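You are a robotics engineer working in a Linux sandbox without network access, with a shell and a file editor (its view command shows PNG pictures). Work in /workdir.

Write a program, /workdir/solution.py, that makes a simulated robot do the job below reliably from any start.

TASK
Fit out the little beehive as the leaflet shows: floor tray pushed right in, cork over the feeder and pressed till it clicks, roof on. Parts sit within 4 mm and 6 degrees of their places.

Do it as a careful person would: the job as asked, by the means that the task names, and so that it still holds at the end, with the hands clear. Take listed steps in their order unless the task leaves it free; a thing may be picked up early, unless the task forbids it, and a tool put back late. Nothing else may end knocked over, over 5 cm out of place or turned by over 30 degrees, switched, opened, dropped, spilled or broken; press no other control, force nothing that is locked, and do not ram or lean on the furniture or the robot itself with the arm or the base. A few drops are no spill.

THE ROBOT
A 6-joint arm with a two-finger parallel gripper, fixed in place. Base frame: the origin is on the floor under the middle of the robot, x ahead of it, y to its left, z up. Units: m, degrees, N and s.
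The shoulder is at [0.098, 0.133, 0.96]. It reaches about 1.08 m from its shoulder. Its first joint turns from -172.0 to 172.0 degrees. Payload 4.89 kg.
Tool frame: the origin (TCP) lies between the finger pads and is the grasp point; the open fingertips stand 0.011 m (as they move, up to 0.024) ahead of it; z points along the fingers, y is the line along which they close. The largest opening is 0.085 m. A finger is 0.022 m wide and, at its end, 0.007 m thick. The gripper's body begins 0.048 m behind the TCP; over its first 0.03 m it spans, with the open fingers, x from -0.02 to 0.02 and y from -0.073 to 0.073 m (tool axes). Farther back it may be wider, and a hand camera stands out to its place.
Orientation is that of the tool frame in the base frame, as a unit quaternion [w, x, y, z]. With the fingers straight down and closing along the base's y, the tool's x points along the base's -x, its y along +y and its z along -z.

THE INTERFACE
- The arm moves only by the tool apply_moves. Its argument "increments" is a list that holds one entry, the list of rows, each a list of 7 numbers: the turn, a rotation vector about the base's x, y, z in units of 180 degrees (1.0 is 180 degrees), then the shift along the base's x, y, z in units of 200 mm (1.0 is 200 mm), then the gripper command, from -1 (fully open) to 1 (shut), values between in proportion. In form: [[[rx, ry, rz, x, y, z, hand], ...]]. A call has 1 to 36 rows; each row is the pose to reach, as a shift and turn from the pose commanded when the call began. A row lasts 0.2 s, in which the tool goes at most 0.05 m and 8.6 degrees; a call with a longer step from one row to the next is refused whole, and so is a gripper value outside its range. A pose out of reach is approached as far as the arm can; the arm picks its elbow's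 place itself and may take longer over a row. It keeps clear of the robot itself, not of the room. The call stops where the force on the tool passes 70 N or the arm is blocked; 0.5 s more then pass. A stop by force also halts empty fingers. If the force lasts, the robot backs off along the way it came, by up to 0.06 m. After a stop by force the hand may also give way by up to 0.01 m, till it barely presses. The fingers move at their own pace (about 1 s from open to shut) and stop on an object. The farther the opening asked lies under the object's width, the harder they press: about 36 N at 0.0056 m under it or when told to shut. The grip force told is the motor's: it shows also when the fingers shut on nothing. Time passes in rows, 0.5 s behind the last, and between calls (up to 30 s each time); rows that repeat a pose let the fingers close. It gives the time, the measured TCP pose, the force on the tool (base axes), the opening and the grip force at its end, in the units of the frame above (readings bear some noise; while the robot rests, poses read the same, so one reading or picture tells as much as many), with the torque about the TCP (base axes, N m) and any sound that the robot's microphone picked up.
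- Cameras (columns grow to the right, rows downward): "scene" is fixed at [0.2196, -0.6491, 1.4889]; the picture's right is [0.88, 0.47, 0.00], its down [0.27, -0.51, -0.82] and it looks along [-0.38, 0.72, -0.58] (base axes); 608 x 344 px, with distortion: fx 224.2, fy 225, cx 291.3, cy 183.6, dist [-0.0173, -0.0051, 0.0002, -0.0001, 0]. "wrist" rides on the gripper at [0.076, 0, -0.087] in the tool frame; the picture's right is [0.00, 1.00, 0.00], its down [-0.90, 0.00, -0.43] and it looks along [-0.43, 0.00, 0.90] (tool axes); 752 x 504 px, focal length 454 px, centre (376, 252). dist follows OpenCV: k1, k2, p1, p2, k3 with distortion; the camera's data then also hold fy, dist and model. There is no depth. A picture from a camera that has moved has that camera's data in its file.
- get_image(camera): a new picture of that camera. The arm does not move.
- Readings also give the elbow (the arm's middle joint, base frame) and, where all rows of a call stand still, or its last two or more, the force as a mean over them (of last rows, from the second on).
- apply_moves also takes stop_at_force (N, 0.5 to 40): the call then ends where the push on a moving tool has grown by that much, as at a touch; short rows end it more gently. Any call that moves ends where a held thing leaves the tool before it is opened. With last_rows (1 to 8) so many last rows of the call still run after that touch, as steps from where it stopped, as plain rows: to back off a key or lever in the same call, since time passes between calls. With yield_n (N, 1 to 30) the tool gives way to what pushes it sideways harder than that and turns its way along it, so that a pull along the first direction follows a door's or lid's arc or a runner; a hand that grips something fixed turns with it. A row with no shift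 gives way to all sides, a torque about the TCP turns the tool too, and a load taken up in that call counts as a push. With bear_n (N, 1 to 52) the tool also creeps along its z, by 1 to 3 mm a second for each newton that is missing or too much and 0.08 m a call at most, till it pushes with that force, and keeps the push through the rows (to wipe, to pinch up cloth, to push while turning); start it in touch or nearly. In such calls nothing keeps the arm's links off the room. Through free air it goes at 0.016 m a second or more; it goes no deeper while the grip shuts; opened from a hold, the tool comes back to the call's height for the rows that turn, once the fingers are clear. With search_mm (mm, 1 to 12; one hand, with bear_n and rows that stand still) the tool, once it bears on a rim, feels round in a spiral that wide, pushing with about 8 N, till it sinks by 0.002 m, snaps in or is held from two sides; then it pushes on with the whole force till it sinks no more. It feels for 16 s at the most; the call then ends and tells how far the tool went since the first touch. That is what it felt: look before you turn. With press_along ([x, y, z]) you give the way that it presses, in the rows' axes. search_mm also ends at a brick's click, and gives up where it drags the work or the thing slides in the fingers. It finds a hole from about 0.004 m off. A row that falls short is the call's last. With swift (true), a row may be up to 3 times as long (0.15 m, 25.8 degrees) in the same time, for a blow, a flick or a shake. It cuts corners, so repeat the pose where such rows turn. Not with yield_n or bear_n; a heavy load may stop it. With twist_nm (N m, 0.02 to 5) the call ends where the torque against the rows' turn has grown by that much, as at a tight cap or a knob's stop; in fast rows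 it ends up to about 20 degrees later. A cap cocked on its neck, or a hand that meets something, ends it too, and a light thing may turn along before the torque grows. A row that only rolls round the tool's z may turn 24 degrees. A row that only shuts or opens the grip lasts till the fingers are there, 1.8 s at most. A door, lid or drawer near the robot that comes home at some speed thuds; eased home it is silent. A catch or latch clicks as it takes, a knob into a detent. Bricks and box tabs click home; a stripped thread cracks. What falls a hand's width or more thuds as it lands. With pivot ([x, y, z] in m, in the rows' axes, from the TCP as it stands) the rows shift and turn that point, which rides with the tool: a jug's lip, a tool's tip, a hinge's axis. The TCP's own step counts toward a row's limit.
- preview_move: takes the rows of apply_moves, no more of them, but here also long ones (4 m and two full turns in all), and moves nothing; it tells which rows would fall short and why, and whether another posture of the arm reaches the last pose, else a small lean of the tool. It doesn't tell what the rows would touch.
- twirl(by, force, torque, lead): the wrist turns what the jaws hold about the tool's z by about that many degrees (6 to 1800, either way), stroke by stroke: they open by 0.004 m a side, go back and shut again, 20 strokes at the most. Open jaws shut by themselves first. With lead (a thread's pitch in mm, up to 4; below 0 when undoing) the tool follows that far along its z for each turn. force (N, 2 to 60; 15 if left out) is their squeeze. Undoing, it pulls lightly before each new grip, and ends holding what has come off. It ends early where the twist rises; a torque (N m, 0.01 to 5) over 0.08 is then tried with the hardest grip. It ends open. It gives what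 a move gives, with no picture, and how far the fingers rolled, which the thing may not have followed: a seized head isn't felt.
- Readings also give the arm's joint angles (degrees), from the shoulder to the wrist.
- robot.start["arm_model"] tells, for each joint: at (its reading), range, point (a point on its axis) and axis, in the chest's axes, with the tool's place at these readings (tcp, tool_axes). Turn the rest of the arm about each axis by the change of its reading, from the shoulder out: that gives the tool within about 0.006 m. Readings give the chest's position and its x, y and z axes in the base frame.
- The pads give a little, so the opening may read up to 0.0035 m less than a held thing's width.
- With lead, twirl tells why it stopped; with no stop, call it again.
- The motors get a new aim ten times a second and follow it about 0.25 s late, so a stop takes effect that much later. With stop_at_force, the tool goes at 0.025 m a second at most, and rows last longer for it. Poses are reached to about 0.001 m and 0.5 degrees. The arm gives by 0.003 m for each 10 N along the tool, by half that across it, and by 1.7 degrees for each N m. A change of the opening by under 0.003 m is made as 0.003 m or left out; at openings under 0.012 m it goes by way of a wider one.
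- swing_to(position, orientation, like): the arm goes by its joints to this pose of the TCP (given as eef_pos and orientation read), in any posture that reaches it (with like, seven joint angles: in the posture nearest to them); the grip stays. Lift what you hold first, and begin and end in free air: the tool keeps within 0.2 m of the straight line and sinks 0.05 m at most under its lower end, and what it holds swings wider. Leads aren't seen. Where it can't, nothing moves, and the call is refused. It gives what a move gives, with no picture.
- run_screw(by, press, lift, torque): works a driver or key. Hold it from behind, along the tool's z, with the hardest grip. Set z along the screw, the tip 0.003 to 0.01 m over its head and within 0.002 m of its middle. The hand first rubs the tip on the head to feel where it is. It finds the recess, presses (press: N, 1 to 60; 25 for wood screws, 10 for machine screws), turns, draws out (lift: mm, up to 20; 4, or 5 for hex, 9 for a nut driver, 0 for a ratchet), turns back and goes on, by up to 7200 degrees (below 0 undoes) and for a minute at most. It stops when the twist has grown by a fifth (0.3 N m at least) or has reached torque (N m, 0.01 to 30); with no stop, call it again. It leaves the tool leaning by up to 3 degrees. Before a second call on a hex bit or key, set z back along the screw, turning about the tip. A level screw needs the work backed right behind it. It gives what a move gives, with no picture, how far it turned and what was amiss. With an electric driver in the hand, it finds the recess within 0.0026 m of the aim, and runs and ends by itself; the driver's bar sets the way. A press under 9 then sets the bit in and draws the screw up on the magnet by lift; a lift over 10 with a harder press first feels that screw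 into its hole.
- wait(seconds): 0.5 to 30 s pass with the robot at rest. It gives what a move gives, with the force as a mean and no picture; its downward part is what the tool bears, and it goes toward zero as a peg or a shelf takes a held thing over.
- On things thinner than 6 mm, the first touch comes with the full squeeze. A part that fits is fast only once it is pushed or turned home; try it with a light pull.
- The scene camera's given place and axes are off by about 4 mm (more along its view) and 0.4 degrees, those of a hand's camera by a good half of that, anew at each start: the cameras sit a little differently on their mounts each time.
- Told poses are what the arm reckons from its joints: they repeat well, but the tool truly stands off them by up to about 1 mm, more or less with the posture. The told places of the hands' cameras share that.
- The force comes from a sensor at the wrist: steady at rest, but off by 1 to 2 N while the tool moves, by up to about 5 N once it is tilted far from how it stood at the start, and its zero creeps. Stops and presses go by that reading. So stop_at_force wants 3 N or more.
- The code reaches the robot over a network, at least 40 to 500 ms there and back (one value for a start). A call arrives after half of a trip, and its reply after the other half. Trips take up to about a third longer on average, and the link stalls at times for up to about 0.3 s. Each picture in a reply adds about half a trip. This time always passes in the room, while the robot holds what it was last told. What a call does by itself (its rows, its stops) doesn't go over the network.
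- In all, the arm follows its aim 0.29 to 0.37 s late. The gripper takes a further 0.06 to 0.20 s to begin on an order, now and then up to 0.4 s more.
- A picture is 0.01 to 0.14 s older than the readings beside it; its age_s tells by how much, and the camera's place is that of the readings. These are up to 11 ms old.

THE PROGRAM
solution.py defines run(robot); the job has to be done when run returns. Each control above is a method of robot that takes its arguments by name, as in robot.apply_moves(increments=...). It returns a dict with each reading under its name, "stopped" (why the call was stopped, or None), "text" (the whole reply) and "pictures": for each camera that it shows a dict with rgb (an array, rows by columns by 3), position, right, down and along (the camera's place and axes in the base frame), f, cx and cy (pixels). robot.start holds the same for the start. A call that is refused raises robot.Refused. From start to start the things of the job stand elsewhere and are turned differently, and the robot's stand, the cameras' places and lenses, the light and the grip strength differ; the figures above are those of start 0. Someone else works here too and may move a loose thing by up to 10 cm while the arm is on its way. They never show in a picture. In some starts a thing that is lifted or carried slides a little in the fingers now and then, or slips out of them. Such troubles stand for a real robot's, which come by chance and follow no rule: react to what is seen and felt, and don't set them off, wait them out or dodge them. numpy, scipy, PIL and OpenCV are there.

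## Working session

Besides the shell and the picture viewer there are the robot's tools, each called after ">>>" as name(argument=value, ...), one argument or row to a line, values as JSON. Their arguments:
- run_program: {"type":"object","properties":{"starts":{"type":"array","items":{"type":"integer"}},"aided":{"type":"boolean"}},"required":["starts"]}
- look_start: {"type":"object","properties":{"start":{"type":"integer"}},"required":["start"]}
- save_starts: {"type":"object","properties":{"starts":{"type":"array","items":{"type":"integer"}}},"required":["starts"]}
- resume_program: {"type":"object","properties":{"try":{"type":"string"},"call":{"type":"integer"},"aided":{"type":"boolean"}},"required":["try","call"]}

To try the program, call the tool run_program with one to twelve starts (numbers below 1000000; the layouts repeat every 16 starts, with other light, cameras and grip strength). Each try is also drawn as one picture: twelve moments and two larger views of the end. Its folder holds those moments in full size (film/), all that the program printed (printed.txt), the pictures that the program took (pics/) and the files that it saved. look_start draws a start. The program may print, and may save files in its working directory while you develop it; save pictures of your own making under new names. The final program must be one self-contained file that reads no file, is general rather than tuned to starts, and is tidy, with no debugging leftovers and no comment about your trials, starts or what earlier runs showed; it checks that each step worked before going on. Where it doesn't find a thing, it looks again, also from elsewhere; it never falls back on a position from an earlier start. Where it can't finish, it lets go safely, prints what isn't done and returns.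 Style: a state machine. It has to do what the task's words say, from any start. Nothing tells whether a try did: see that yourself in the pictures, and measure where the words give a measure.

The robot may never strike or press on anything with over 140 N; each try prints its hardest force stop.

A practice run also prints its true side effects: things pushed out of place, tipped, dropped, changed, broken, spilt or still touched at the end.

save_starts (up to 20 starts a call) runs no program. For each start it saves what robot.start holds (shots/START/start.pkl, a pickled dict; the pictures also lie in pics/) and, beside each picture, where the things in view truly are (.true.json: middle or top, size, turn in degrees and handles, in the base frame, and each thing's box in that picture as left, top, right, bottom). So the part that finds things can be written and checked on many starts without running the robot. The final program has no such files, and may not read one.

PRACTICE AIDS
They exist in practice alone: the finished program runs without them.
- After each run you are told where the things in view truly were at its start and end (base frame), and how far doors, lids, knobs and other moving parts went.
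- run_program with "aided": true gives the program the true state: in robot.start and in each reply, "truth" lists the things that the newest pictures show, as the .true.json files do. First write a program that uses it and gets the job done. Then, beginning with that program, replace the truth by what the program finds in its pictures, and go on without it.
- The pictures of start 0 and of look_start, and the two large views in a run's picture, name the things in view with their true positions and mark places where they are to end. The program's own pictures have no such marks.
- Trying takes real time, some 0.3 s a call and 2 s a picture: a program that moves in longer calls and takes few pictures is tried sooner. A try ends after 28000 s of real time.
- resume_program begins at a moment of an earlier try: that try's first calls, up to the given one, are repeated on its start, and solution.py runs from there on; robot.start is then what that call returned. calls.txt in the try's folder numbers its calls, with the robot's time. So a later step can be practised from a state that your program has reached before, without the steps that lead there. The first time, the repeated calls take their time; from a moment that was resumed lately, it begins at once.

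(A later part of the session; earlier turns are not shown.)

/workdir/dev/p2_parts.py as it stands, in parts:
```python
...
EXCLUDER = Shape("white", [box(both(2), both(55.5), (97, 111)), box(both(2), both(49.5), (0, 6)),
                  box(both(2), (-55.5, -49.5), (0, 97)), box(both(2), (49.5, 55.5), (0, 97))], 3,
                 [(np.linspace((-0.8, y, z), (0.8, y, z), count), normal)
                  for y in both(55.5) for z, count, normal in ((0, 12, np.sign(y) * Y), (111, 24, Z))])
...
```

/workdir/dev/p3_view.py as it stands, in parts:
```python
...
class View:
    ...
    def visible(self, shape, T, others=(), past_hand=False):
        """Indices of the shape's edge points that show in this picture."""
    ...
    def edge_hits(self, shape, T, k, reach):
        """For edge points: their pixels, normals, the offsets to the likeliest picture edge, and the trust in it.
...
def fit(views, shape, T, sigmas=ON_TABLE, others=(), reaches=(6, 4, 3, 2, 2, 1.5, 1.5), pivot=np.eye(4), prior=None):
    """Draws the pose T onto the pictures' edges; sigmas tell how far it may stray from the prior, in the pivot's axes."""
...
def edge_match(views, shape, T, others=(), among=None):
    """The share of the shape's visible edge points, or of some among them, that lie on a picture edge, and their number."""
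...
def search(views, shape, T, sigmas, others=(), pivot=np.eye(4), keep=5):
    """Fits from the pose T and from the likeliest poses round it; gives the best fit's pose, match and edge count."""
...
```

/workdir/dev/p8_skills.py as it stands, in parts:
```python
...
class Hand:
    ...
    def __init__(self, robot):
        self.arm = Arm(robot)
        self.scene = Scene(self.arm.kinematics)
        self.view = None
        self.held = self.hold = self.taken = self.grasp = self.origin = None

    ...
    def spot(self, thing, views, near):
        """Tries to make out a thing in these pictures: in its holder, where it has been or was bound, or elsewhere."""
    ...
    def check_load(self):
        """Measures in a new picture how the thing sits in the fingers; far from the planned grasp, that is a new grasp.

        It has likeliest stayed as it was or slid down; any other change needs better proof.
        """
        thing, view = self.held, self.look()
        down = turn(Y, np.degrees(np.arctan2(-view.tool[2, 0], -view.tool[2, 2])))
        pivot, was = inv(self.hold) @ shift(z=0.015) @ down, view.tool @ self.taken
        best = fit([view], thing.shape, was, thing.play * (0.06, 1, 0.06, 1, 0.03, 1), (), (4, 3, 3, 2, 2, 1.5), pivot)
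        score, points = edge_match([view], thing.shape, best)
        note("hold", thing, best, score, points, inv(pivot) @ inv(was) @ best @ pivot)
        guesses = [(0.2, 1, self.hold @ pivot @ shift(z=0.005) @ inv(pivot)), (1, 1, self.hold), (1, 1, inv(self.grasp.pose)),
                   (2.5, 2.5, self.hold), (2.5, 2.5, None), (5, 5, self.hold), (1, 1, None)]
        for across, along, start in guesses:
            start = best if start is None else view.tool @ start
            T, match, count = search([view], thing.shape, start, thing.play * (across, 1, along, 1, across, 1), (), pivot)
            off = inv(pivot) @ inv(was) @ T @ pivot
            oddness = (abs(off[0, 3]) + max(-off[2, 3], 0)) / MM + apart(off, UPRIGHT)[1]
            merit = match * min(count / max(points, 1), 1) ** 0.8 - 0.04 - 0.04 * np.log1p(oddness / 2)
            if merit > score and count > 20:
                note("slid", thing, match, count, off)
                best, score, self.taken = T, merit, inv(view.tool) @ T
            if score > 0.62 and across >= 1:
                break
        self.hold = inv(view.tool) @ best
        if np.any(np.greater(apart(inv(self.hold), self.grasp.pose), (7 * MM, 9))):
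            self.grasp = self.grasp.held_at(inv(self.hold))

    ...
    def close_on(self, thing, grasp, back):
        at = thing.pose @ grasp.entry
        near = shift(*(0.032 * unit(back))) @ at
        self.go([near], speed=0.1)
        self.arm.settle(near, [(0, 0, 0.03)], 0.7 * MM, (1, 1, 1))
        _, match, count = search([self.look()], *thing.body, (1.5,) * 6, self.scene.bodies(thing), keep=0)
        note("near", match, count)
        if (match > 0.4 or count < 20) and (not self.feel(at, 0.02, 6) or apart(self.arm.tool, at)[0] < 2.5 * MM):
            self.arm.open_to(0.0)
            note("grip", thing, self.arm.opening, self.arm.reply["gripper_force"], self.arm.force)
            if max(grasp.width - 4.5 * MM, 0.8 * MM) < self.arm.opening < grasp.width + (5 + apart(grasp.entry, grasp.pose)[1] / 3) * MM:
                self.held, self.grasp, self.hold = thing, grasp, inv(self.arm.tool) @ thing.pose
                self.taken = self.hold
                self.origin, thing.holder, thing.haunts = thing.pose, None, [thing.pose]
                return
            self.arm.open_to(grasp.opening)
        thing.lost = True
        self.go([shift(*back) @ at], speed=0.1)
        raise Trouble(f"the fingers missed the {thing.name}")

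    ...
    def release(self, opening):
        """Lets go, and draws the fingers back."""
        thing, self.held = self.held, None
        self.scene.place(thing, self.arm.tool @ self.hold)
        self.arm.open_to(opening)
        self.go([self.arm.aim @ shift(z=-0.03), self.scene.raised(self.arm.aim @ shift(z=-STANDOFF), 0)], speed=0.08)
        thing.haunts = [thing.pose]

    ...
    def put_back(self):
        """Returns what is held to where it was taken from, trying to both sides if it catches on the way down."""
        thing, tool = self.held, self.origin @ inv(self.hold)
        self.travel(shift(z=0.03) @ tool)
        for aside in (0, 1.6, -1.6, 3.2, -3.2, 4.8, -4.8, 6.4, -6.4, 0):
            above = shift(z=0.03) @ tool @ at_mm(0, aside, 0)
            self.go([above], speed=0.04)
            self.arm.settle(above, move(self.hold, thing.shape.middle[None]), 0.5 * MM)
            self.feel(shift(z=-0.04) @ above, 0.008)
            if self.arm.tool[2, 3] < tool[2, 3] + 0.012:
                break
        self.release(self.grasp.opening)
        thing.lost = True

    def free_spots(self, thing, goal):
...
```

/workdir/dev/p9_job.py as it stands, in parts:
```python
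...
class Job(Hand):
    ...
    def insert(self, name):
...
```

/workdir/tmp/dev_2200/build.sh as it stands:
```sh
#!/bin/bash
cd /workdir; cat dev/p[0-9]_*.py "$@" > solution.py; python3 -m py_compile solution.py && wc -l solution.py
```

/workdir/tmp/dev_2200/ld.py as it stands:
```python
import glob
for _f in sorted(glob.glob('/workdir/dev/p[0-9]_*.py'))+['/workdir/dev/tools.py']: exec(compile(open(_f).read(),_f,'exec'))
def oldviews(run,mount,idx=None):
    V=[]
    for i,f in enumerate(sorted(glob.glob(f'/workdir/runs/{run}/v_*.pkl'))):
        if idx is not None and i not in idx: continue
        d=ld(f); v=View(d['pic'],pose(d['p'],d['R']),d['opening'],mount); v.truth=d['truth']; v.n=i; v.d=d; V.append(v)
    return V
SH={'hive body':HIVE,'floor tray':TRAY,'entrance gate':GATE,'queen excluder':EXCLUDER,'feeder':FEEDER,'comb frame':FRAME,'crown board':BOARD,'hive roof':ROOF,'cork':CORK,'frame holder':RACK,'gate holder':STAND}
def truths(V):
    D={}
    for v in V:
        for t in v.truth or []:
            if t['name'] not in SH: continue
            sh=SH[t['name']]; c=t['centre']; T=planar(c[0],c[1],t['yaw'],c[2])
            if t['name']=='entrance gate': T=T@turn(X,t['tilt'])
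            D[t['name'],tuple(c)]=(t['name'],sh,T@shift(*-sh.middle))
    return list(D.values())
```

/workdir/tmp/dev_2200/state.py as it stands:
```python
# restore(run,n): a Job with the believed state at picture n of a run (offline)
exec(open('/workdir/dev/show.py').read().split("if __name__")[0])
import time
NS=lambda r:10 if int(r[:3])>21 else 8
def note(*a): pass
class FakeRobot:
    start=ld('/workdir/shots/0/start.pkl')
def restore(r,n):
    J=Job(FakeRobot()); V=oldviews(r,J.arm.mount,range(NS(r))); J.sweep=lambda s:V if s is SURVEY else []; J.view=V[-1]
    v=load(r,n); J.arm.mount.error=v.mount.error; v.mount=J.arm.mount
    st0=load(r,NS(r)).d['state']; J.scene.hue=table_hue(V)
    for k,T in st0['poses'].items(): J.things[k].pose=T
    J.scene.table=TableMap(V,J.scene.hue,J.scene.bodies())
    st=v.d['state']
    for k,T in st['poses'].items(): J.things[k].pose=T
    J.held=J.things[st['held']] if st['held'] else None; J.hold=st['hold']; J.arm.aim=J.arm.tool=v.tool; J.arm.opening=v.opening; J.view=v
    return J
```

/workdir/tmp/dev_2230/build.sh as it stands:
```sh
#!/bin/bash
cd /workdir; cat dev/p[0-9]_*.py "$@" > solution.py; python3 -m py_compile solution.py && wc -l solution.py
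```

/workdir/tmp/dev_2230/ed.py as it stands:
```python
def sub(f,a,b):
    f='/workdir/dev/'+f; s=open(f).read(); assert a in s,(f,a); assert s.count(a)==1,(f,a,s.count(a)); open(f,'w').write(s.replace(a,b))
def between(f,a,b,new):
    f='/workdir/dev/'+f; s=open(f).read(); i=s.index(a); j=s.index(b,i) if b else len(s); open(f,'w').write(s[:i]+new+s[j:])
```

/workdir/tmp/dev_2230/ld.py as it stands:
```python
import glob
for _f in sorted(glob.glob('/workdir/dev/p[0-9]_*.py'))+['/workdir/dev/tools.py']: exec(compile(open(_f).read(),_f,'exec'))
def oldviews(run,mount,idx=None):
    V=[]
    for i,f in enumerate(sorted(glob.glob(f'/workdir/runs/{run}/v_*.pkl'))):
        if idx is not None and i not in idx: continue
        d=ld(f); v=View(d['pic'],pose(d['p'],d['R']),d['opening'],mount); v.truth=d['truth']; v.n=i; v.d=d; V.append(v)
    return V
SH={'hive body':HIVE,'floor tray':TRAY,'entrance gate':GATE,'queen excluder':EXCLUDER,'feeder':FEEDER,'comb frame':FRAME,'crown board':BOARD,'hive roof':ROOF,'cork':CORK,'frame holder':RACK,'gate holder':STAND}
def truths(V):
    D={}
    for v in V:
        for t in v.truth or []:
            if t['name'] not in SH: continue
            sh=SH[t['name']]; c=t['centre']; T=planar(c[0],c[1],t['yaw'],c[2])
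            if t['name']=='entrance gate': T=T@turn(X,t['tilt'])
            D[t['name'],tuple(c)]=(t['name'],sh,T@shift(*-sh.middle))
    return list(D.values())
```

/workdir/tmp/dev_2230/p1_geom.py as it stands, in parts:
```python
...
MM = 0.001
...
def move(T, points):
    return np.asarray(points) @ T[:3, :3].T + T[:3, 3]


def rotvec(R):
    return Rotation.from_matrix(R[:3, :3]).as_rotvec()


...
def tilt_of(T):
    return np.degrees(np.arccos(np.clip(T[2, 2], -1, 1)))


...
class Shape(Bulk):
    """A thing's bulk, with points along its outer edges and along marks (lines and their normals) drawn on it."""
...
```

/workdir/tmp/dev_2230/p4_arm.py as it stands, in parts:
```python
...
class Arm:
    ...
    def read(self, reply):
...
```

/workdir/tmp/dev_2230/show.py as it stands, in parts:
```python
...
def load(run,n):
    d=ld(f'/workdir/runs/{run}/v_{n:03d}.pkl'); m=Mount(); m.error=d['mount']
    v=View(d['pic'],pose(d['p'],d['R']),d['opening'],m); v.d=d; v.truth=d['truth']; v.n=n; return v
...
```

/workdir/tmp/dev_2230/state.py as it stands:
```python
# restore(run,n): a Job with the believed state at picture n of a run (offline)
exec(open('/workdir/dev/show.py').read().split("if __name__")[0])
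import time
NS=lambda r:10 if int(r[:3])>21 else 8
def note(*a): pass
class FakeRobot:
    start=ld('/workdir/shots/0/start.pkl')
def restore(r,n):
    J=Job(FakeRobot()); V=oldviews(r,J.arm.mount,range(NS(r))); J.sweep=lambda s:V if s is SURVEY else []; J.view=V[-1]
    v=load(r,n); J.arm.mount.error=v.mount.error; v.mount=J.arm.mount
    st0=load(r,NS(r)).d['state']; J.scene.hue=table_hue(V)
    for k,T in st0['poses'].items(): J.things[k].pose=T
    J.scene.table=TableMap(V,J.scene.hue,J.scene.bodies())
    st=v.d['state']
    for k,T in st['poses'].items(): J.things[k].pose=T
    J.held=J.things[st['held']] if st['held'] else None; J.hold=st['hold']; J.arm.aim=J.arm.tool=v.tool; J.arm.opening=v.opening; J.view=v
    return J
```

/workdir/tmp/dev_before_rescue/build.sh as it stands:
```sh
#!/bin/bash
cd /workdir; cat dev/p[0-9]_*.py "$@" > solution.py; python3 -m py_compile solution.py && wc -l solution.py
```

View /workdir/tmp/o1.png

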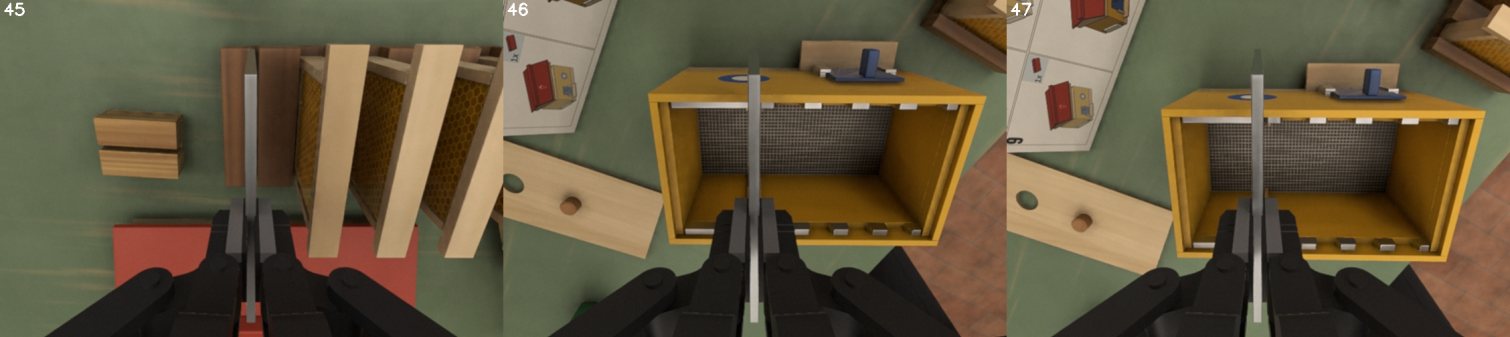

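View /workdir/tmp/o.png

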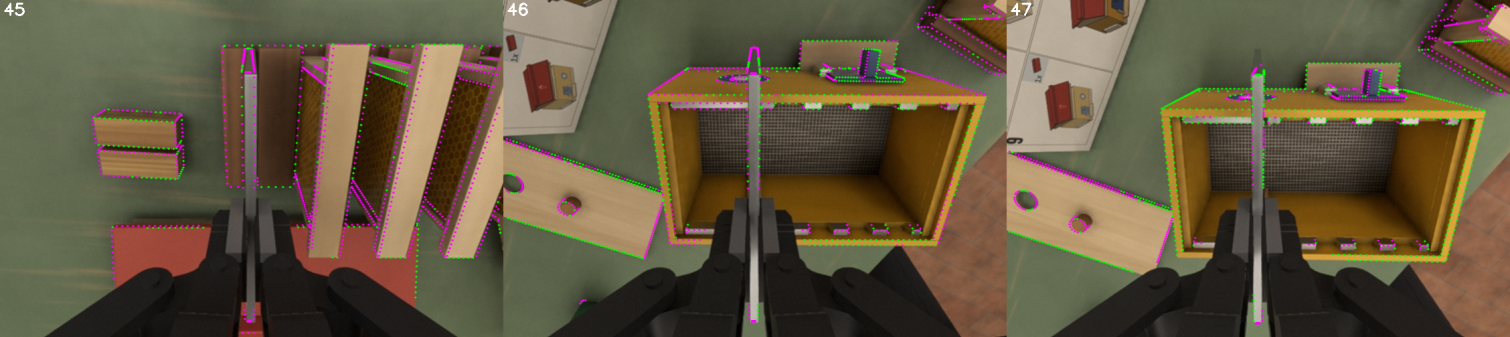

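```bash
cd /workdir; cat dev/p2_parts.py; cat tmp/h2.py; grep -n "class Shape" -A75 dev/p1_geom.py
```

```text
# ---------------------------------------------------------------- the parts (mm, origin under the middle)

FRAME_SLOTS = (-89, -53, -17, 19)
GROOVE, FEEDER_BAY, ENTRANCE, FEED_HOLE = 45.0, 80.9, -53.2, 81.0
RACK_SLOTS, RACK_SHEET = (-85, -43, -1, 41), 85
RIM, LEDGE, FLOOR, BOARD_REST = 146, 129, 26, 140


def hive_shape():
    solids = painted("wood", box(both(122), both(68), (0, 8)), box((ENTRANCE - 50, ENTRANCE + 50), (-98, -68), (20, FLOOR)))
    solids += painted("mesh", box(both(122), both(68), (18, FLOOR)), box((-105, 122), both(56), (8, 18), drawn=False))
    for s in (-1, 1):
        solids += painted("wood", box(both(122), (56 * s, 68 * s), (8, 18)),
                          box((ENTRANCE + 30.8 * s, ENTRANCE + 36 * s), (-73, -68), (FLOOR, 66)),
                          box((ENTRANCE + 26 * s, ENTRANCE + 36 * s), (-76, -73), (FLOOR, 66)))
        solids += [box(both(122), (62 * s, 68 * s), (FLOOR, RIM)),
                   box((116 * s, 122 * s), both(62), (FLOOR, RIM)),
                   box(both(116), (56 * s, 62 * s), (FLOOR, LEDGE), drawn=False),
                   box((110 * s, 116 * s), both(62), (FLOOR, BOARD_REST), drawn=False)]
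        for x in FRAME_SLOTS[:3]:
            solids.append(box((x + 11.5, x + 24.5), (56 * s, 62 * s), (LEDGE, 139.5)))
        solids += [box(xs, (56 * s, 62 * s), (LEDGE, 139.5)) for xs in ((-107.7, -100.5), (30.5, 40), (44.3, 107.7))]
    marks = [(np.insert(circle(56.5, 77.5, r), 1, -68, axis=1), -Y) for r in (24, 11.3)]
    for normal, ends in ((-Y, [(-122, -68), (122, -68)]), (Y, [(-122, 68), (122, 68)]),
                         (-X, [(-122, -68), (-122, 68)]), (X, [(122, -68), (122, 68)])):
        marks.append((np.c_[np.linspace(*ends, 24), np.full(24, FLOOR)], normal))
    return Shape("yellow", solids, 5, marks)


def rack_shape():
    blocks = ((-107.5, -95), (-75, -53), (-33, -11), (9, 31), (51, 81.5), (88.5, 107.5))
    return Shape("cork", [box(both(107.5), both(55), (0, 8))] + [box(b, both(55), (8, 28)) for b in blocks], 6)


HIVE = hive_shape()
RACK = rack_shape()
TRAY = Shape("white", [prism([(-98, -55), (100, -55), (105, -50), (105, 50), (100, 55), (-98, 55)], 2, (0, 3)),
              box((-105, -98), both(40), (0, 27.5))], 4)
GATE = Shape("blue", [box(both(30), (-3, 0), (8, 72)), box(both(4.8), (-24.8, -3), (54.5, 72))]
             + [box(xs, (-3, 0), (0, 8)) for xs in ((-30, -18.2), (-12, -8.3), both(1.8), (8.3, 12), (18.2, 30))], 2.5)
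EXCLUDER = Shape("white", [box(both(2), both(55.5), (97, 111)), box(both(2), both(49.5), (0, 6)),
                  box(both(2), (-55.5, -49.5), (0, 97)), box(both(2), (49.5, 55.5), (0, 97))], 3,
                 [(np.linspace((-0.8, y, z), (0.8, y, z), count), normal)
                  for y in both(55.5) for z, count, normal in ((0, 12, np.sign(y) * Y), (111, 24, Z))])
FEEDER = Shape("green", [box((24.5 * s, 27.5 * s), both(54.5), (0, 104)) for s in (-1, 1)]
               + [box(both(24.5), (51.5 * s, 54.5 * s), (0, 104)) for s in (-1, 1)]
               + [box(both(24.5), both(4), (3, 104)), box(both(24.5), both(51.5), (0, 3), drawn=False)], 4)
FRAME = Shape("wood", [box(both(9), both(61), (92, 100)), box(both(8), both(41), (0, 6)),
               box(both(8), (-47, -41), (0, 92)), box(both(8), (41, 47), (0, 92)),
               *painted("yellow", box(both(5), both(41), (6, 92), drawn=False))], 3)
BOARD = Shape("wood", [box(both(115), both(61), (0, 6)), prism(circle(0, 0, 11, 16), 2, (6, 21))], 4,
              [(np.c_[circle(FEED_HOLE, 0, 15, 32), np.full(32, 6)], Z)])
CORK = Shape("cork", [prism(circle(0, 0, 20, 32), 2, (7, 19)), prism(circle(0, 0, 14), 2, (0, 7), drawn=False)], 3)
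ROOF = Shape("red", [prism([(-88, 30), (-86.5, 25), (86.5, 25), (88, 30), (0, 62)], 0, both(138)),
              box(both(138), both(9.7), (50, 76)), box(both(130), both(76), (0, 25), drawn=False)], 5)
STAND = Shape("cork", [box((2.5 * s, 25 * s), both(32), (0, 26)) for s in (-1, 1)]
              + [box(both(2.5), both(32), (0, 6), drawn=False)], 4)


# ---------------------------------------------------------------- the hand

WIDEST = 0.085
CAMERA = pose((0.076, 0, -0.087), np.array([[0, 1, 0], [-0.9035, 0, -0.4286], [-0.4286, 0, 0.9035]]).T)


def tip_ahead(opening):
    """How far the fingertips stand ahead of the TCP."""
    return 0.011 + np.sqrt(0.0575 ** 2 - (opening / 2 - 0.0055) ** 2) - 0.044


def outer_link(opening):
    """The two ends (y, z in mm) of a finger's outer link."""
    y = opening / 2 / MM
    return np.array([(y + 25.7, tip_ahead(opening) / MM - 51), (55.3 + 0.16 * y, -63.5 - 0.56 * y)])


def finger_outlines(opening):
    """Corners of convex pieces that cover the fingers, in the tool frame."""
    y, z = opening / 2 / MM, tip_ahead(opening) / MM
    pad = [(y + d, z + e) for d, e in ((0, 0), (7, -2), (0, -38), (13, -9), (13, -38))]
    link = [(y + d, z + e) for d, e in ((2, -38), (14, -38), (30, -50), (30, -62), (2, -62))]
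    inner = [(y + 2, z - 46), (y + 14, z - 46), (6, -75), (25, -75)]
    outer = np.vstack([circle(*end, 6.5, 8) for end in outer_link(opening)])
    return [np.array([(x, s * a, e) for x in both(half) for a, e in outline]) * MM
            for s in (-1, 1) for half, outline in ((11, pad), (13, link), (19, inner), (12, outer))]


def pad_shape(opening):
    """The edges of the finger pads, in the tool frame."""
    y, z = opening / 2 / MM, tip_ahead(opening) / MM
    lines = []
    for s in (-1, 1):
        lines += [((11, s * (y + 1.15), z - 36), (11, s * (y + 1.15), z - 7), X),
                  ((11, s * (y + 6.45), z - 36), (11, s * (y + 6.45), z - 7), X),
                  ((11, s * (y + 2), z - 37.45), (11, s * (y + 6), z - 37.45), X),
                  ((-11, s * y, z - 33), (-11, s * y, z - 7), -s * Y),
                  ((-5, s * y, z), (5, s * y, z), -s * Y)]
    marks = [(np.linspace(a, b, 2 + int(np.linalg.norm(np.subtract(a, b)) / 1.2)), n) for a, b, n in lines]
    return Shape(None, [box(both(1), both(1), (-60, -58))], 5, marks)


def hand_spheres(opening):
    """Spheres (x, y, z, radius) that fill the hand and its camera, in the tool frame; the fingers' come first."""
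    y, z = opening / 2 / MM, tip_ahead(opening) / MM
    rows = []
    for s in (-1, 1):
        rows += [(x, s * (y + 3.7), z - d, 3.7) for x in both(7.5) for d in (3.5, 10, 17, 25, 33)]
        rows += [(x, s * (y + out), z - d, r) for x in both(3.5)
                 for out, d, r in ((3.7, 3.5, 3.7), (9.5, 10, 3.8), (8.8, 17, 6), (10, 25, 7.5), (12, 33, 8.5))]
    for s in (-1, 1):
        rows += [(x, s * (y + 10), z - 44, 8) for x in (-11, 0, 11)]
        rows += [(x, s * a, e, 8) for x in (-5, 5) for a, e in np.linspace(*outer_link(opening), 4)]
        rows += [(0, s * (y / 2 + 8), -64, 19), (0, s * 26, -90, 24)]
    rows += [(0, 0, -68, 20), (0, 0, -95, 33), (0, 0, -125, 39), (0, 0, -160, 42), (0, 0, -195, 42), (0, 0, -260, 43),
             (82, 0, -100, 33), (48, 0, -120, 20)]
    return np.array(rows) * MM


FINGER_SPHERES = 40
import sys,time,os
A=sys.argv[1:]; sys.argv=['x']
exec(open('/workdir/dev/show.py').read().split("if __name__")[0])
from multiprocessing import Pool
cv2.setNumThreads(1)
def note(*a): pass
np.set_printoptions(precision=1,suppress=True,linewidth=200)
rows=ld('/workdir/tmp/holds.pkl'); seqs=[]
for r in rows:
    if seqs and seqs[-1][-1]['run']==r['run'] and seqs[-1][-1]['held']==r['held'] and seqs[-1][-1]['n']==r['n']-1: seqs[-1].append(r)
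    else: seqs.append([r])
KEY={'exclu':[(0,-55,0),(0,55,0)],'frame':[(0,-61,92),(0,61,92)],'feede':[(0,-55,0),(0,55,0)],'gate':[(-30,0,0),(30,0,0)],'floor':[(105,0,0)],'crown':[(-115,0,0),(115,0,0)],'cork':[(0,0,0)],'roof':[(-120,0,0),(120,0,0)]}
def hand(name,hold,grasp=None):
    h=Hand.__new__(Hand); h.held=KIT[name]; h.hold=h.taken=hold
    G=[g for g in h.held.grasps+[g for l in h.held.lays for g in l.grasps]]
    h.grasp=grasp or min(G,key=lambda g:np.dot(apart(g.pose,inv(hold)),(1,MM))); return h
def first(seq):
    r=seq[0]
    if r['held']!='excluder': return r['hold']
    v=load(r['run'],r['n']-2); w=load(r['run'],r['n']-1); st=v.d['state']; h=Hand.__new__(Hand); h.scene=Scene(None); h.held=None
    for k,T in st['poses'].items(): h.scene.things[k].pose=T
    class A: tool=v.tool
    h.arm=A; t=h.scene.things['excluder']; h.refit(t,[v])
    return r['hold']@inv(w.d['state']['poses']['excluder'])@t.pose
def one(seq):
    name=seq[0]['held']; sh=KIT[name].shape; h=hand(name,first(seq)); out=[]; rng=np.random.default_rng(seq[0]['n']); K=np.array(KEY[name[:5]])*MM; t0=time.time()
    for i,r in enumerate(seq[:3]):
        v=load(r['run'],r['n']); h.look=lambda:v; h.check_load(); T=v.tool@h.hold
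        e=move(h.hold,sh.middle)*1000-r['loc']; t=tilt_of(T); et=min(abs(t-r['tilt']),abs(180-t-r['tilt']))
        out.append((name[:5],'real',r['run'],r['n'],np.r_[e,et]))
        if i==1 and np.abs(e).max()<2 and et<1.6:
            P=shift(z=0.015); g=v.tool[2,:3]*(1,0,1); g=-unit(g)
            for kind,d in(('down',np.r_[g*rng.uniform(2,12)*MM+rng.normal()*0.6*MM*X,0,np.radians(rng.normal()*0.8),0]),('any',rng.normal(size=6)*spread((3,0.1,3,0.2,3,0.2)))):
                k=hand(name,P@twist(-d)@inv(P)@h.hold); k.look=lambda:v; k.check_load()
                out.append((name[:5],kind,r['run'],r['n'],np.r_[np.linalg.norm((move(inv(h.hold)@k.hold,K)-K)*(1,1,0.3),axis=1).max()/MM,d[[0,2]]*1000,np.degrees(d[4])]))
    return out
if __name__=='__main__':
    S=[s for s in seqs if s[0]['held'][:5] in KEY and(not A or s[0]['held'][:5] in A) and s[0]['held'] not in('frame 2','frame 4')]
    t0=time.time(); R=sum(Pool(2).map(one,S,1),[])
    for k in KEY:
        E=np.array([r[4] for r in R if r[0]==k and r[1]=='real'])
        if not len(E): continue
        bad=[r for r in R if r[0]==k and r[1]=='real' and(np.abs(r[4][:3]).max()>2.4 or r[4][3]>2)]
        print(k,len(E),'med',np.median(E,0),'sd',E.std(0),'bad',len(bad),*[f'{kind}: {sum(r[4][0]>1.2 for r in R if r[:2]==(k,kind))}/{sum(r[:2]==(k,kind) for r in R)}' for kind in('down','any')])
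        for r in bad[:6]: print('    ',*r[2:])
        if A:
            for r in R:
                if r[:2]==(k,'down') and r[4][0]>1.2: print('    down',*r[2:])
    print('%.0f s'%(time.time()-t0))
195:class Shape(Bulk):
196-    """A thing's bulk, with points along its outer edges and along marks (lines and their normals) drawn on it."""
197-
198-    def __init__(self, colour, solids, spacing=5.0, marks=()):
199-        super().__init__(painted(colour, *solids))
200-        rows = np.vstack([s.edge_points(spacing) for s in solids if s.drawn])
201-        p, m, n = rows[:, :3], rows[:, 6:9], rows[:, 9:12]
202-        rows = rows[(self.depth(p + MM * (0.3 * m - 0.2 * n)) > 0) & (self.depth(p + MM * (0.3 * n - 0.2 * m)) > 0)]
203-        for line, normal in marks:
204-            line = np.array(line) * MM
205-            rows = np.vstack([rows] + [np.r_[(a + b) / 2, unit(b - a), normal, normal, 1, 1] for a, b in zip(line, line[1:])])
206-        self.points, self.tangents, self.left, self.right, self.widths = np.split(rows, (3, 6, 9, 12), axis=1)
207-        self.sharp = (np.sum(self.left * self.right, 1) < 0.88) | np.all(self.left == self.right, 1)
208-        self.cage = self._cage()
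209-
210-    @functools.cached_property
211-    def skin(self):
212-        """Points strewn evenly over the surface, their normals and their colours."""
213-        random, hulls = np.random.default_rng(0), [ConvexHull(s.corners) for s in self.solids]
214-        triangles = np.vstack([hull.points[hull.simplices] for hull in hulls])
215-        normals = np.vstack([hull.equations[:, :3] for hull in hulls])
216-        colours = np.repeat([s.colour for s in self.solids], [len(hull.simplices) for hull in hulls])
217-        areas = np.linalg.norm(np.cross(triangles[:, 1] - triangles[:, 0], triangles[:, 2] - triangles[:, 0]), axis=1)
218-        k = random.choice(len(areas), 1500, p=areas / areas.sum())
219-        points = np.einsum("ni,nij->nj", random.dirichlet((1, 1, 1), len(k)), triangles[k])
220-        outer = self.depth(points + 0.5 * MM * normals[k]) > 0
221-        return points[outer], normals[k][outer], colours[k][outer]
222-
223-    def _cage(self):
224-        """Points that stand for the shape in tests of room: along its outer edges and over its underside."""
225-        xs, ys = (np.linspace(a, b, 2 + int((b - a) / 0.02)) for a, b in zip(self.low[:2], self.high[:2]))
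226-        under = np.array([(x, y, self.low[2]) for x in xs for y in ys])
227-        edges = Solid(self.corners / MM).edge_points(16)[:, :3]
228-        return np.vstack([p[self.depth(p) < 0.5 * MM] for p in (edges, under)] + [self.corners[ConvexHull(self.corners).vertices]])
```

```bash
cd /workdir; grep -ln "holds.pkl" tmp/*.py dev/*.py; f=$(grep -l "dump.*holds.pkl" tmp/*.py | head -1); echo $f; cat $f; cat dev/show.py | head -40
```

```text
tmp/h2.py
tmp/m2.py
tmp/s1.py
tmp/s2.py
tmp/s1.py
import sys,glob,pickle,numpy as np,os
np.set_printoptions(precision=1,suppress=True,linewidth=200)
TN={'floor tray':'floor tray','gate':'entrance gate','excluder':'queen excluder','feeder':'feeder','crown board':'crown board','roof':'hive roof','cork':'cork','hive':'hive body'}
rows=[]
for R in sorted(glob.glob('/workdir/runs/0[2]*')):
    if os.path.basename(R)[:3] in('023','024','025','026'): continue
    prev=None
    for f in sorted(glob.glob(R+'/v_*.pkl')):
        d=pickle.load(open(f,'rb')); st=d['state']
        if not st or not st['held'] or not d['truth']: prev=None; continue
        nm=TN.get(st['held'],'comb frame')
        c=[t for t in d['truth'] if t['name']==nm]
        if not c: continue
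        t=min(c,key=lambda t:np.linalg.norm(np.array(t['centre'])-d['p']))
        loc=d['R'].T@(np.array(t['centre'])-d['p'])*1000
        rows.append(dict(run=os.path.basename(R),n=int(f[-7:-4]),held=st['held'],loc=loc,tilt=t.get('tilt',0),hold=st['hold'],R=d['R'],yaw=t.get('yaw')))
        if prev is not None and prev[0]==st['held'] and np.linalg.norm(loc-prev[1])>2.2: print(os.path.basename(R),f[-7:-4],st['held'],loc-prev[1],t.get('tilt'),prev[2])
        prev=(st['held'],loc,t.get('tilt'))
pickle.dump(rows,open('tmp/holds.pkl','wb')); print(len(rows)); print(t)
# show.py RUN n n n ... : program's pictures with the believed poses drawn in
exec(open('/workdir/dev/ld.py').read())
def load(run,n):
    d=ld(f'/workdir/runs/{run}/v_{n:03d}.pkl'); m=Mount(); m.error=d['mount']
    v=View(d['pic'],pose(d['p'],d['R']),d['opening'],m); v.d=d; v.truth=d['truth']; v.n=n; return v
KIT=kit()
def believed(v,st=None):
    st=st or v.d['state']; out={n:(KIT[n].shape,T) for n,T in st['poses'].items() if T is not None and n in KIT}
    if st['held']: out[st['held']]=(KIT[st['held']].shape,v.tool@st['hold'])
    return out
if __name__=='__main__':
    run=sys.argv[1]; ims=[]; plain='-p' in sys.argv; ns=[int(a) for a in sys.argv[2:] if a!='-p']
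    for n in ns:
        v=load(run,n); B=list(believed(v).values())
        im=v.rgb.copy() if plain else draw(v,B,1,others=B); cv2.putText(im,str(n),(5,22),0,0.8,(255,255,255),2); ims.append(im)
    g=grid(ims,2 if len(ims) in(2,4) else min(3,len(ims)))
    if g.shape[1]>1510: g=cv2.resize(g,None,fx=1510/g.shape[1],fy=1510/g.shape[1],interpolation=cv2.INTER_AREA)
    sv(g)
```

```bash
cd /workdir; sed -i "s#/workdir/runs/0\[2\]\*#/workdir/runs/0[23]*#" tmp/s1.py; python3 tmp/s1.py | grep -i "exclu\|^[0-9]*$" | head -30; cp dev/p2_parts.py tmp/p2.bak; python3 tmp/h2.py exclu
python3 - <<'E'
import sys; sys.path.insert(0,'/workdir/dev')
from ed import *
sub('p2_parts.py','for z, count, normal in ((0, 12, np.sign(y) * Y), (111, 24, Z))])','for z, count, normal in ((111, 24, Z),)])')
E
python3 tmp/h2.py exclu; cp tmp/p2.bak dev/p2_parts.py
```

```text
021_start9 049 excluder [0.4 0.3 6.8] 1 0
028_start9 058 excluder [-1.1  1.  10.2] 2 0
029_start8 043 excluder [-0.9  1.2  4.9] 2 1
030_start8 043 excluder [-0.9  0.5  4.5] 2 2
999
{'name': 'queen excluder', 'centre': [0.72, 0.222, 0.959], 'size': [0.004, 0.111, 0.111], 'yaw': 74.0, 'tilt': 5, 'foot_top_z': [0.899, 1.019]}
exclu 72 med [-0.8  0.1  0.5  0.3] sd [1.3 0.5 1.3 0.8] bad 8 down: 3/29 any: 5/29
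     020_start3 36 [-1.2  0.8  4.4  0.3]
     020_start3 37 [-0.7 -0.2  3.7  0.5]
     020_start3 38 [-1.1  0.2  3.1  0. ]
     028_start8 43 [-4.7  0.6  3.6  2.7]
     029_start8 43 [-3.2  0.   1.6  0.8]
     029_start8 62 [-2.9 -0.4  1.6  1.1]
    down 021_start20 34 [ 1.2 -0.4  6.4  0.5]
    down 029_start8 61 [ 4.4 -0.2  5.2  0.6]
    down 030_start0 50 [3.4 0.8 5.6 0.2]
29 s
exclu 72 med [-0.9  0.1  0.6  0.3] sd [1.4 0.5 1.2 0.9] bad 6 down: 9/29 any: 11/29
     020_start3 36 [-1.1  0.8  3.   0.3]
     028_start8 43 [-4.4  0.6  3.3  2.4]
     029_start8 43 [-2.9 -0.1  1.4  0.5]
     029_start8 62 [-5.9 -0.2  4.3  3.8]
     030_start9 46 [-7.4  1.1  5.1  5. ]
     030_start9 47 [-6.6  1.3  5.9  4.7]
    down 020_start5 32 [ 1.6  0.2 11.   0.5]
    down 020_start7 32 [ 1.6  0.3 11.   0.5]
    down 021_start20 34 [ 2.  -0.4  6.4  0.5]
    down 021_start9 48 [ 1.7  0.1  9.4 -1.5]
    down 022_start11 38 [ 2.1 -0.3  9.  -1.1]
    down 022_start14 39 [3.  0.1 6.9 0.2]
    down 028_start9 58 [1.7 0.4 8.8 1.2]
    down 029_start8 61 [ 3.8 -0.2  5.2  0.6]
    down 030_start0 50 [2.7 0.8 5.6 0.2]
26 s
```

```bash
cd /workdir; diff tmp/p2.bak dev/p2_parts.py && echo restored; cat > tmp/h4.py <<'E'
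import sys; A=sys.argv[1:]; sys.argv=['x']
exec(open('/workdir/dev/show.py').read().split("if __name__")[0])
np.set_printoptions(precision=2,suppress=True,linewidth=220)
def groups(v,hold):
    sh=EXCLUDER; T=v.tool@hold; k=v.visible(sh,T); uv,n,off,tr=v.edge_hits(sh,T,k,2.0); p=sh.points[k]/MM; t=np.abs(sh.tangents[k]).argmax(1); x=move(hold,sh.points[k])[:,0]
    sg=np.sign(np.sum(n*(uv-[376,252]),1))
    G={'top far':(t==1)&(x>0.03),'top mid':(t==1)&(x<0.03)&(x>0),'top near':(t==1)&(x<0),'vert hi':(t==2)&(p[:,2]>55),'vert lo':(t==2)&(p[:,2]<=55),'cfar':(t==0)&(p[:,2]>100)&(x>0),'cnear':(t==0)&(p[:,2]>100)&(x<0),'cbot':(t==0)&(p[:,2]<10)}
    return ' '.join('%s %d:%.2f/%.2f'%(g,m.sum(),np.average((off*sg)[m],weights=tr[m]+1e-6) if m.any() else 0,tr[m].mean() if m.any() else 0) for g,m in G.items())
for run,n,hs in [('030_start9',45,[46]),('030_start9',46,[46,47]),('030_start9',47,[46,47,48]),('028_start8',42,[43]),('028_start8',43,[43,44]),('029_start8',43,[43,44])]:
    v=load(run,n)
    for h in hs: print(run,n,h,groups(v,load(run,h).d['state']['hold']))
E
python3 tmp/h4.py
```

```text
restored
030_start9 45 46 top far 22:-0.09/0.94 top mid 6:-0.18/0.98 top near 7:0.31/0.95 vert hi 38:0.04/0.98 vert lo 36:0.34/0.97 cfar 24:-0.01/0.98 cnear 24:0.00/0.96 cbot 12:-0.06/0.99
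030_start9 46 46 top far 22:-0.25/0.78 top mid 6:0.53/0.71 top near 8:-0.57/0.99 vert hi 38:-0.10/0.68 vert lo 36:-60510.78/0.00 cfar 24:-1.87/0.96 cnear 24:1.96/0.99 cbot 12:3075.52/0.00
030_start9 46 47 top far 25:0.02/0.90 top mid 20:0.09/0.87 top near 21:0.04/0.87 vert hi 37:0.18/0.51 vert lo 17:0.33/0.88 cfar 24:-0.00/0.98 cnear 24:0.00/0.99 cbot 1:-2.05/0.00
030_start9 47 46 top far 22:-0.50/0.90 top mid 6:0.20/0.72 top near 8:-0.63/0.99 vert hi 38:-0.23/0.73 vert lo 36:-0.65/0.89 cfar 24:-1.21/0.97 cnear 24:0.91/0.99 cbot 12:-1.52/1.00
030_start9 47 47 top far 25:-0.11/0.93 top mid 18:-0.16/0.85 top near 22:-0.42/0.83 vert hi 31:-0.38/0.55 vert lo 1:42161.13/0.00 cfar 24:0.76/0.99 cnear 24:-1.05/0.99 cbot 1:-4446.38/0.00
030_start9 47 48 top far 25:-0.01/0.93 top mid 18:0.19/0.85 top near 22:-0.20/0.83 vert hi 30:-0.29/0.51 vert lo 1:-1.79/0.00 cfar 24:-0.21/0.98 cnear 24:-0.04/0.99 cbot 1:77042.83/0.00
028_start8 42 43 top far 16:0.17/0.92 top mid 21:0.13/0.96 top near 19:-0.17/0.88 vert hi 25:-0.01/0.96 vert lo 13:-0.08/0.98 cfar 23:-2.26/0.00 cnear 0:0.00/0.00 cbot 1:-0.01/0.97
028_start8 43 43 top far 16:0.37/0.90 top mid 21:0.30/0.94 top near 19:-0.08/0.88 vert hi 24:0.42/0.88 vert lo 11:0.42/1.00 cfar 23:292.74/0.00 cnear 0:0.00/0.00 cbot 1:-0.19/0.98
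028_start8 43 44 top far 16:0.14/0.89 top mid 21:0.00/0.91 top near 19:-0.49/0.88 vert hi 23:0.07/0.88 vert lo 11:0.01/1.00 cfar 23:372.26/0.00 cnear 0:0.00/0.00 cbot 1:-0.06/0.98
029_start8 43 43 top far 31:0.28/0.59 top mid 18:-0.12/0.69 top near 17:0.08/0.62 vert hi 37:0.15/0.76 vert lo 34:-0.58/0.51 cfar 24:1.49/0.97 cnear 24:3487.16/0.00 cbot 12:0.90/0.45
029_start8 43 44 top far 29:-0.08/0.95 top mid 20:0.63/0.96 top near 16:0.55/0.96 vert hi 36:-0.04/0.92 vert lo 23:-0.15/0.96 cfar 24:-0.01/0.97 cnear 24:0.00/0.98 cbot 1:3.53/0.00
```

```bash
cd /workdir; python3 tmp/h2.py > tmp/h2_before.txt; python3 - <<'E'
import sys; sys.path.insert(0,'/workdir/dev')
from ed import *
sub('p2_parts.py','FEEDER = Shape(','EXCLUDER_ENDS = (EXCLUDER.points[:, 2] > 0.11) & (np.abs(EXCLUDER.tangents[:, 0]) > 0.9)\nFEEDER = Shape(')
sub('p8_skills.py','''        best = fit([view], thing.shape, was, thing.play * (0.06, 1, 0.06, 1, 0.03, 1), (), (4, 3, 3, 2, 2, 1.5), pivot)
        score, points = edge_match([view], thing.shape, best)
''','''        best, score, points = search([view], thing.shape, was, thing.play * (0.06, 1, 0.06, 1, 0.03, 1), (), pivot, 2)
        proven = thing.shape is EXCLUDER and np.prod(edge_match([view], EXCLUDER, best, among=EXCLUDER_ENDS)) > 34
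''')
sub('p8_skills.py','for across, along, start in guesses:','for across, along, start in [] if proven else guesses:')
E
python3 tmp/h2.py > tmp/h2_after.txt; grep -v "^   " tmp/h2_before.txt; echo; cat tmp/h2_after.txt
```

```text
exclu 72 med [-0.8  0.1  0.5  0.3] sd [1.3 0.5 1.3 0.8] bad 8 down: 3/29 any: 5/29
frame 120 med [-0.3  0.2  0.1  0.2] sd [0.5 0.5 0.5 0.2] bad 0 down: 0/55 any: 2/55
feede 77 med [-1.   0.2  0.3  0.3] sd [0.6 0.5 0.4 0.2] bad 3 down: 2/24 any: 1/24
gate 191 med [-1.2  0.   0.8  0.6] sd [0.5 0.6 0.6 0.4] bad 10 down: 1/14 any: 1/14
floor 111 med [-0.7  0.3  0.3  0.3] sd [0.6 0.4 0.7 0.3] bad 0 down: 0/44 any: 0/44
crown 64 med [-0.2  0.1  0.6  0.2] sd [0.4 0.5 0.4 0.1] bad 0 down: 1/26 any: 0/26
cork 58 med [-0.6 -0.   1.3  0.3] sd [0.5 0.5 0.6 0.2] bad 2 down: 0/24 any: 0/24
roof 62 med [ 0.1 -0.1  0.7  0.2] sd [1.1 0.5 0.4 0.1] bad 3 down: 1/21 any: 12/21
157 s

exclu 72 med [-0.9  0.1  0.5  0.3] sd [0.5 0.6 0.6 0.3] bad 2 down: 7/29 any: 10/29
     020_start3 36 [-1.   0.8  2.9  0.3]
     029_start8 43 [-3.  -0.   1.4  0.6]
frame 120 med [-0.3  0.2  0.2  0.2] sd [0.5 0.5 0.5 0.2] bad 0 down: 0/55 any: 2/55
feede 77 med [-1.   0.2  0.3  0.4] sd [0.6 0.5 0.4 0.2] bad 2 down: 1/25 any: 1/25
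     030_start0 64 [-2.8  0.3  0.7  0.7]
     030_start8 48 [-2.5 -0.1  0.3  0.3]
gate 191 med [-1.2  0.   0.7  0.6] sd [0.5 0.6 0.6 0.4] bad 9 down: 1/14 any: 2/14
     020_start3 20 [-0.6  4.7  1.5  0.4]
     021_start13 25 [-2.8  0.6  1.7  0.7]
     022_start0 35 [-2.4  0.   1.7  0.2]
     022_start8 27 [-2.5  0.6  0.9  0.2]
     027_start6 56 [-0.7 -0.1  2.8  0.1]
     027_start9 55 [-2.6  0.7  0.4  0.8]
floor 111 med [-0.7  0.3  0.3  0.3] sd [0.6 0.4 0.7 0.4] bad 1 down: 0/44 any: 0/44
     028_start9 17 [-0.5  0.7 -1.2  2.9]
crown 64 med [-0.2  0.1  0.5  0.2] sd [0.4 0.5 0.4 0.1] bad 0 down: 1/26 any: 0/26
cork 58 med [-0.6 -0.   1.3  0.3] sd [0.5 0.5 0.6 0.2] bad 2 down: 0/24 any: 0/24
     021_start13 72 [-0.6  1.3  2.4  0.3]
     027_start3 114 [-0.8  0.7  2.5  0.2]
roof 62 med [ 0.2 -0.1  0.6  0.2] sd [1.  0.5 0.4 0.1] bad 3 down: 1/21 any: 13/21
     021_start9 105 [ 2.5 -0.3  1.2  0.3]
     021_start9 106 [ 2.8 -0.3  0.8  0.3]
     030_start0 107 [-2.6 -0.1  0.6  0.1]
193 s
```

```bash
cd /workdir; python3 tmp/h2.py exclu
```

```text
exclu 72 med [-0.9  0.1  0.5  0.3] sd [0.5 0.6 0.6 0.3] bad 2 down: 7/29 any: 10/29
     020_start3 36 [-1.   0.8  2.9  0.3]
     029_start8 43 [-3.  -0.   1.4  0.6]
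    down 020_start4 42 [ 1.3  0.2 11.5 -0. ]
    down 021_start12 35 [ 3.4 -0.7  2.   2.1]
    down 021_start18 35 [ 3.3 -0.8  2.   2.1]
    down 021_start20 34 [ 1.2 -0.4  6.4  0.5]
    down 022_start14 39 [2.1 0.1 6.9 0.2]
    down 030_start0 50 [3.9 0.8 5.6 0.2]
    down 030_start9 46 [14.7 -0.4  7.7  0.1]
21 s
```

```bash
cd /workdir; python3 - <<'E'
import sys; sys.path.insert(0,'/workdir/dev')
from ed import *
sub('p8_skills.py','self.held = self.hold = self.taken = self.grasp = self.origin = None','self.held = self.hold = self.taken = self.grasp = self.origin = self.source = None')
sub('p8_skills.py','''                self.taken = self.hold
                self.origin, thing.holder, thing.haunts = thing.pose, None, [thing.pose]
''','''                self.taken, self.origin, self.source = self.hold, thing.pose, thing.holder
                thing.holder, thing.haunts = None, [thing.pose]
''')
sub('p8_skills.py','''        self.release(self.grasp.opening)
        thing.lost = True
''','''        self.release(self.grasp.opening)
        thing.holder, thing.lost = self.source, True
''')
E
cat > tmp/t1.py <<'E'
import sys; sys.argv=['x']
exec(open('/workdir/dev/state.py').read())
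def note(*a): print(*[('[%s|%s]'%((x[:3,3]*1000).round(1),np.degrees(rotvec(x)).round(1)) if isinstance(x,np.ndarray) and x.shape==(4,4) else getattr(x,'name',x)) for x in a])
J=restore('030_start9',50); t=J.things['excluder']; t.holder=J.things['rack']; t.lost=True
print(J.spot(t,[load('030_start9',n) for n in range(50,54)],t.middle), t.middle, tilt_of(t.pose))
E
python3 tmp/t1.py; grep -n "slipped" -B3 -A25 runs/030_start3/log.txt | cut -c1-140 | grep -v "refit \(hive\|roof\|cork\|gate\)" | head -50
```

```text
refit rack [[774.9 -78.7 740. ]|[ -0.   -0.  -41.7]] 0.5439369158859897 611
refit excluder [[ 831.9 -140.   748.2]|[ -1.4  -3.6 -41.5]] 0.5965017847964792 1073
True [ 0.8292 -0.1376  0.8036] 3.7587305157890647
160-#214 v61 t487 hold frame 4 0.8453 78 [-0.1 0.3 -0.1|0.1 -0.1 0.0]
161-#214 v61 t487 sight 135
162-#215 v61 t492    reply stopped in row 15: the held thing left the tool; the commanded pose is now the measured one [ 0.4 -0.3 -0.1] 
163:#215 v61 t492 TROUBLE the frame 4 slipped out of the fingers
164-#216 v61 t494 STATE put the frame 4 in
167-#225 v65 t511 refit crown board [-0.2 -1.0 -0.1|0.0 -0.0 0.0] 0.7572 482
168-#225 v65 t511 refit rack [-0.3 0.4 0.5|0.0 0.0 0.0] 0.6989 891
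170-#225 v65 t511 anyhow frame 4 0.7568 [750.5 40.6 875.3|-15.9 -35.7 127.2] 0.6438 951 0.2778 0.0006063
171-#225 v65 t511 proof 0.7568 [750.5 40.6 875.3|-15.9 -35.7 127.2] 0.6438 951 0.2778 0.0006063
174-#231 v68 t543 refit crown board [0.0 0.1 0.0|-0.0 -0.0 -0.1] 0.7783 590
175-#231 v68 t543 refit rack [0.1 -0.1 -0.2|-0.0 0.0 -0.1] 0.7457 1215
177-#231 v68 t543 anyhow frame 4 0.8695 [750.4 40.4 874.9|-15.9 -35.9 127.1] 0.6071 1917 0.5495 0.0003856
178-#231 v68 t543 proof 0.8695 [750.4 40.4 874.9|-15.9 -35.9 127.1] 0.6071 1917 0.5495 0.0003856
179-#231 v68 t543 found frame 4 [750.4 40.4 874.9|-15.9 -35.9 127.1]
181-#235 v70 t578 grasp frame 4 [0.0 0.0 118.4|127.3 127.3 0.0] 0.175 [-0.035 -0.031  0.077]
182-#238 v71 t584 refit frame 4 [-5.8 -0.3 -0.3|0.2 3.3 0.2] 0.9398 127
183-#239 v71 t587 settle 0 [0.181 0.133 0.014]
184-#240 v72 t587 near 0.8288 106
185-#242 v72 t592 grip frame 4 0.0179 35.9 [-0.92 -0.43  1.41]
186-#242 v72 t592 draw out [0.0 0.0 50.0|0.0 0.0 0.0]
187-#244 v73 t595 hold frame 4 0.7756 78 [0.1 -0.6 0.1|-0.0 -0.0 0.1]
188-#244 v73 t595 slid frame 4 0.8424 78 [1.1 -0.6 0.5|-0.2 -0.4 0.0]
```

```bash
cd /workdir; cat > dev/tidy.sh <<'E'
#!/bin/bash
cd /workdir; cat dev/p[0-9]_*.py | grep -vE '^\s*note\(' > solution.py; python3 -m py_compile solution.py && wc -l solution.py; grep -n "note(" solution.py
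E
chmod +x dev/tidy.sh; dev/build.sh dev/dbg.py; df -h /workdir | tail -1; du -sh runs
```

```text
2309 solution.py
/dev/vda        252G   12G   70G  15% /
11G	runs
```

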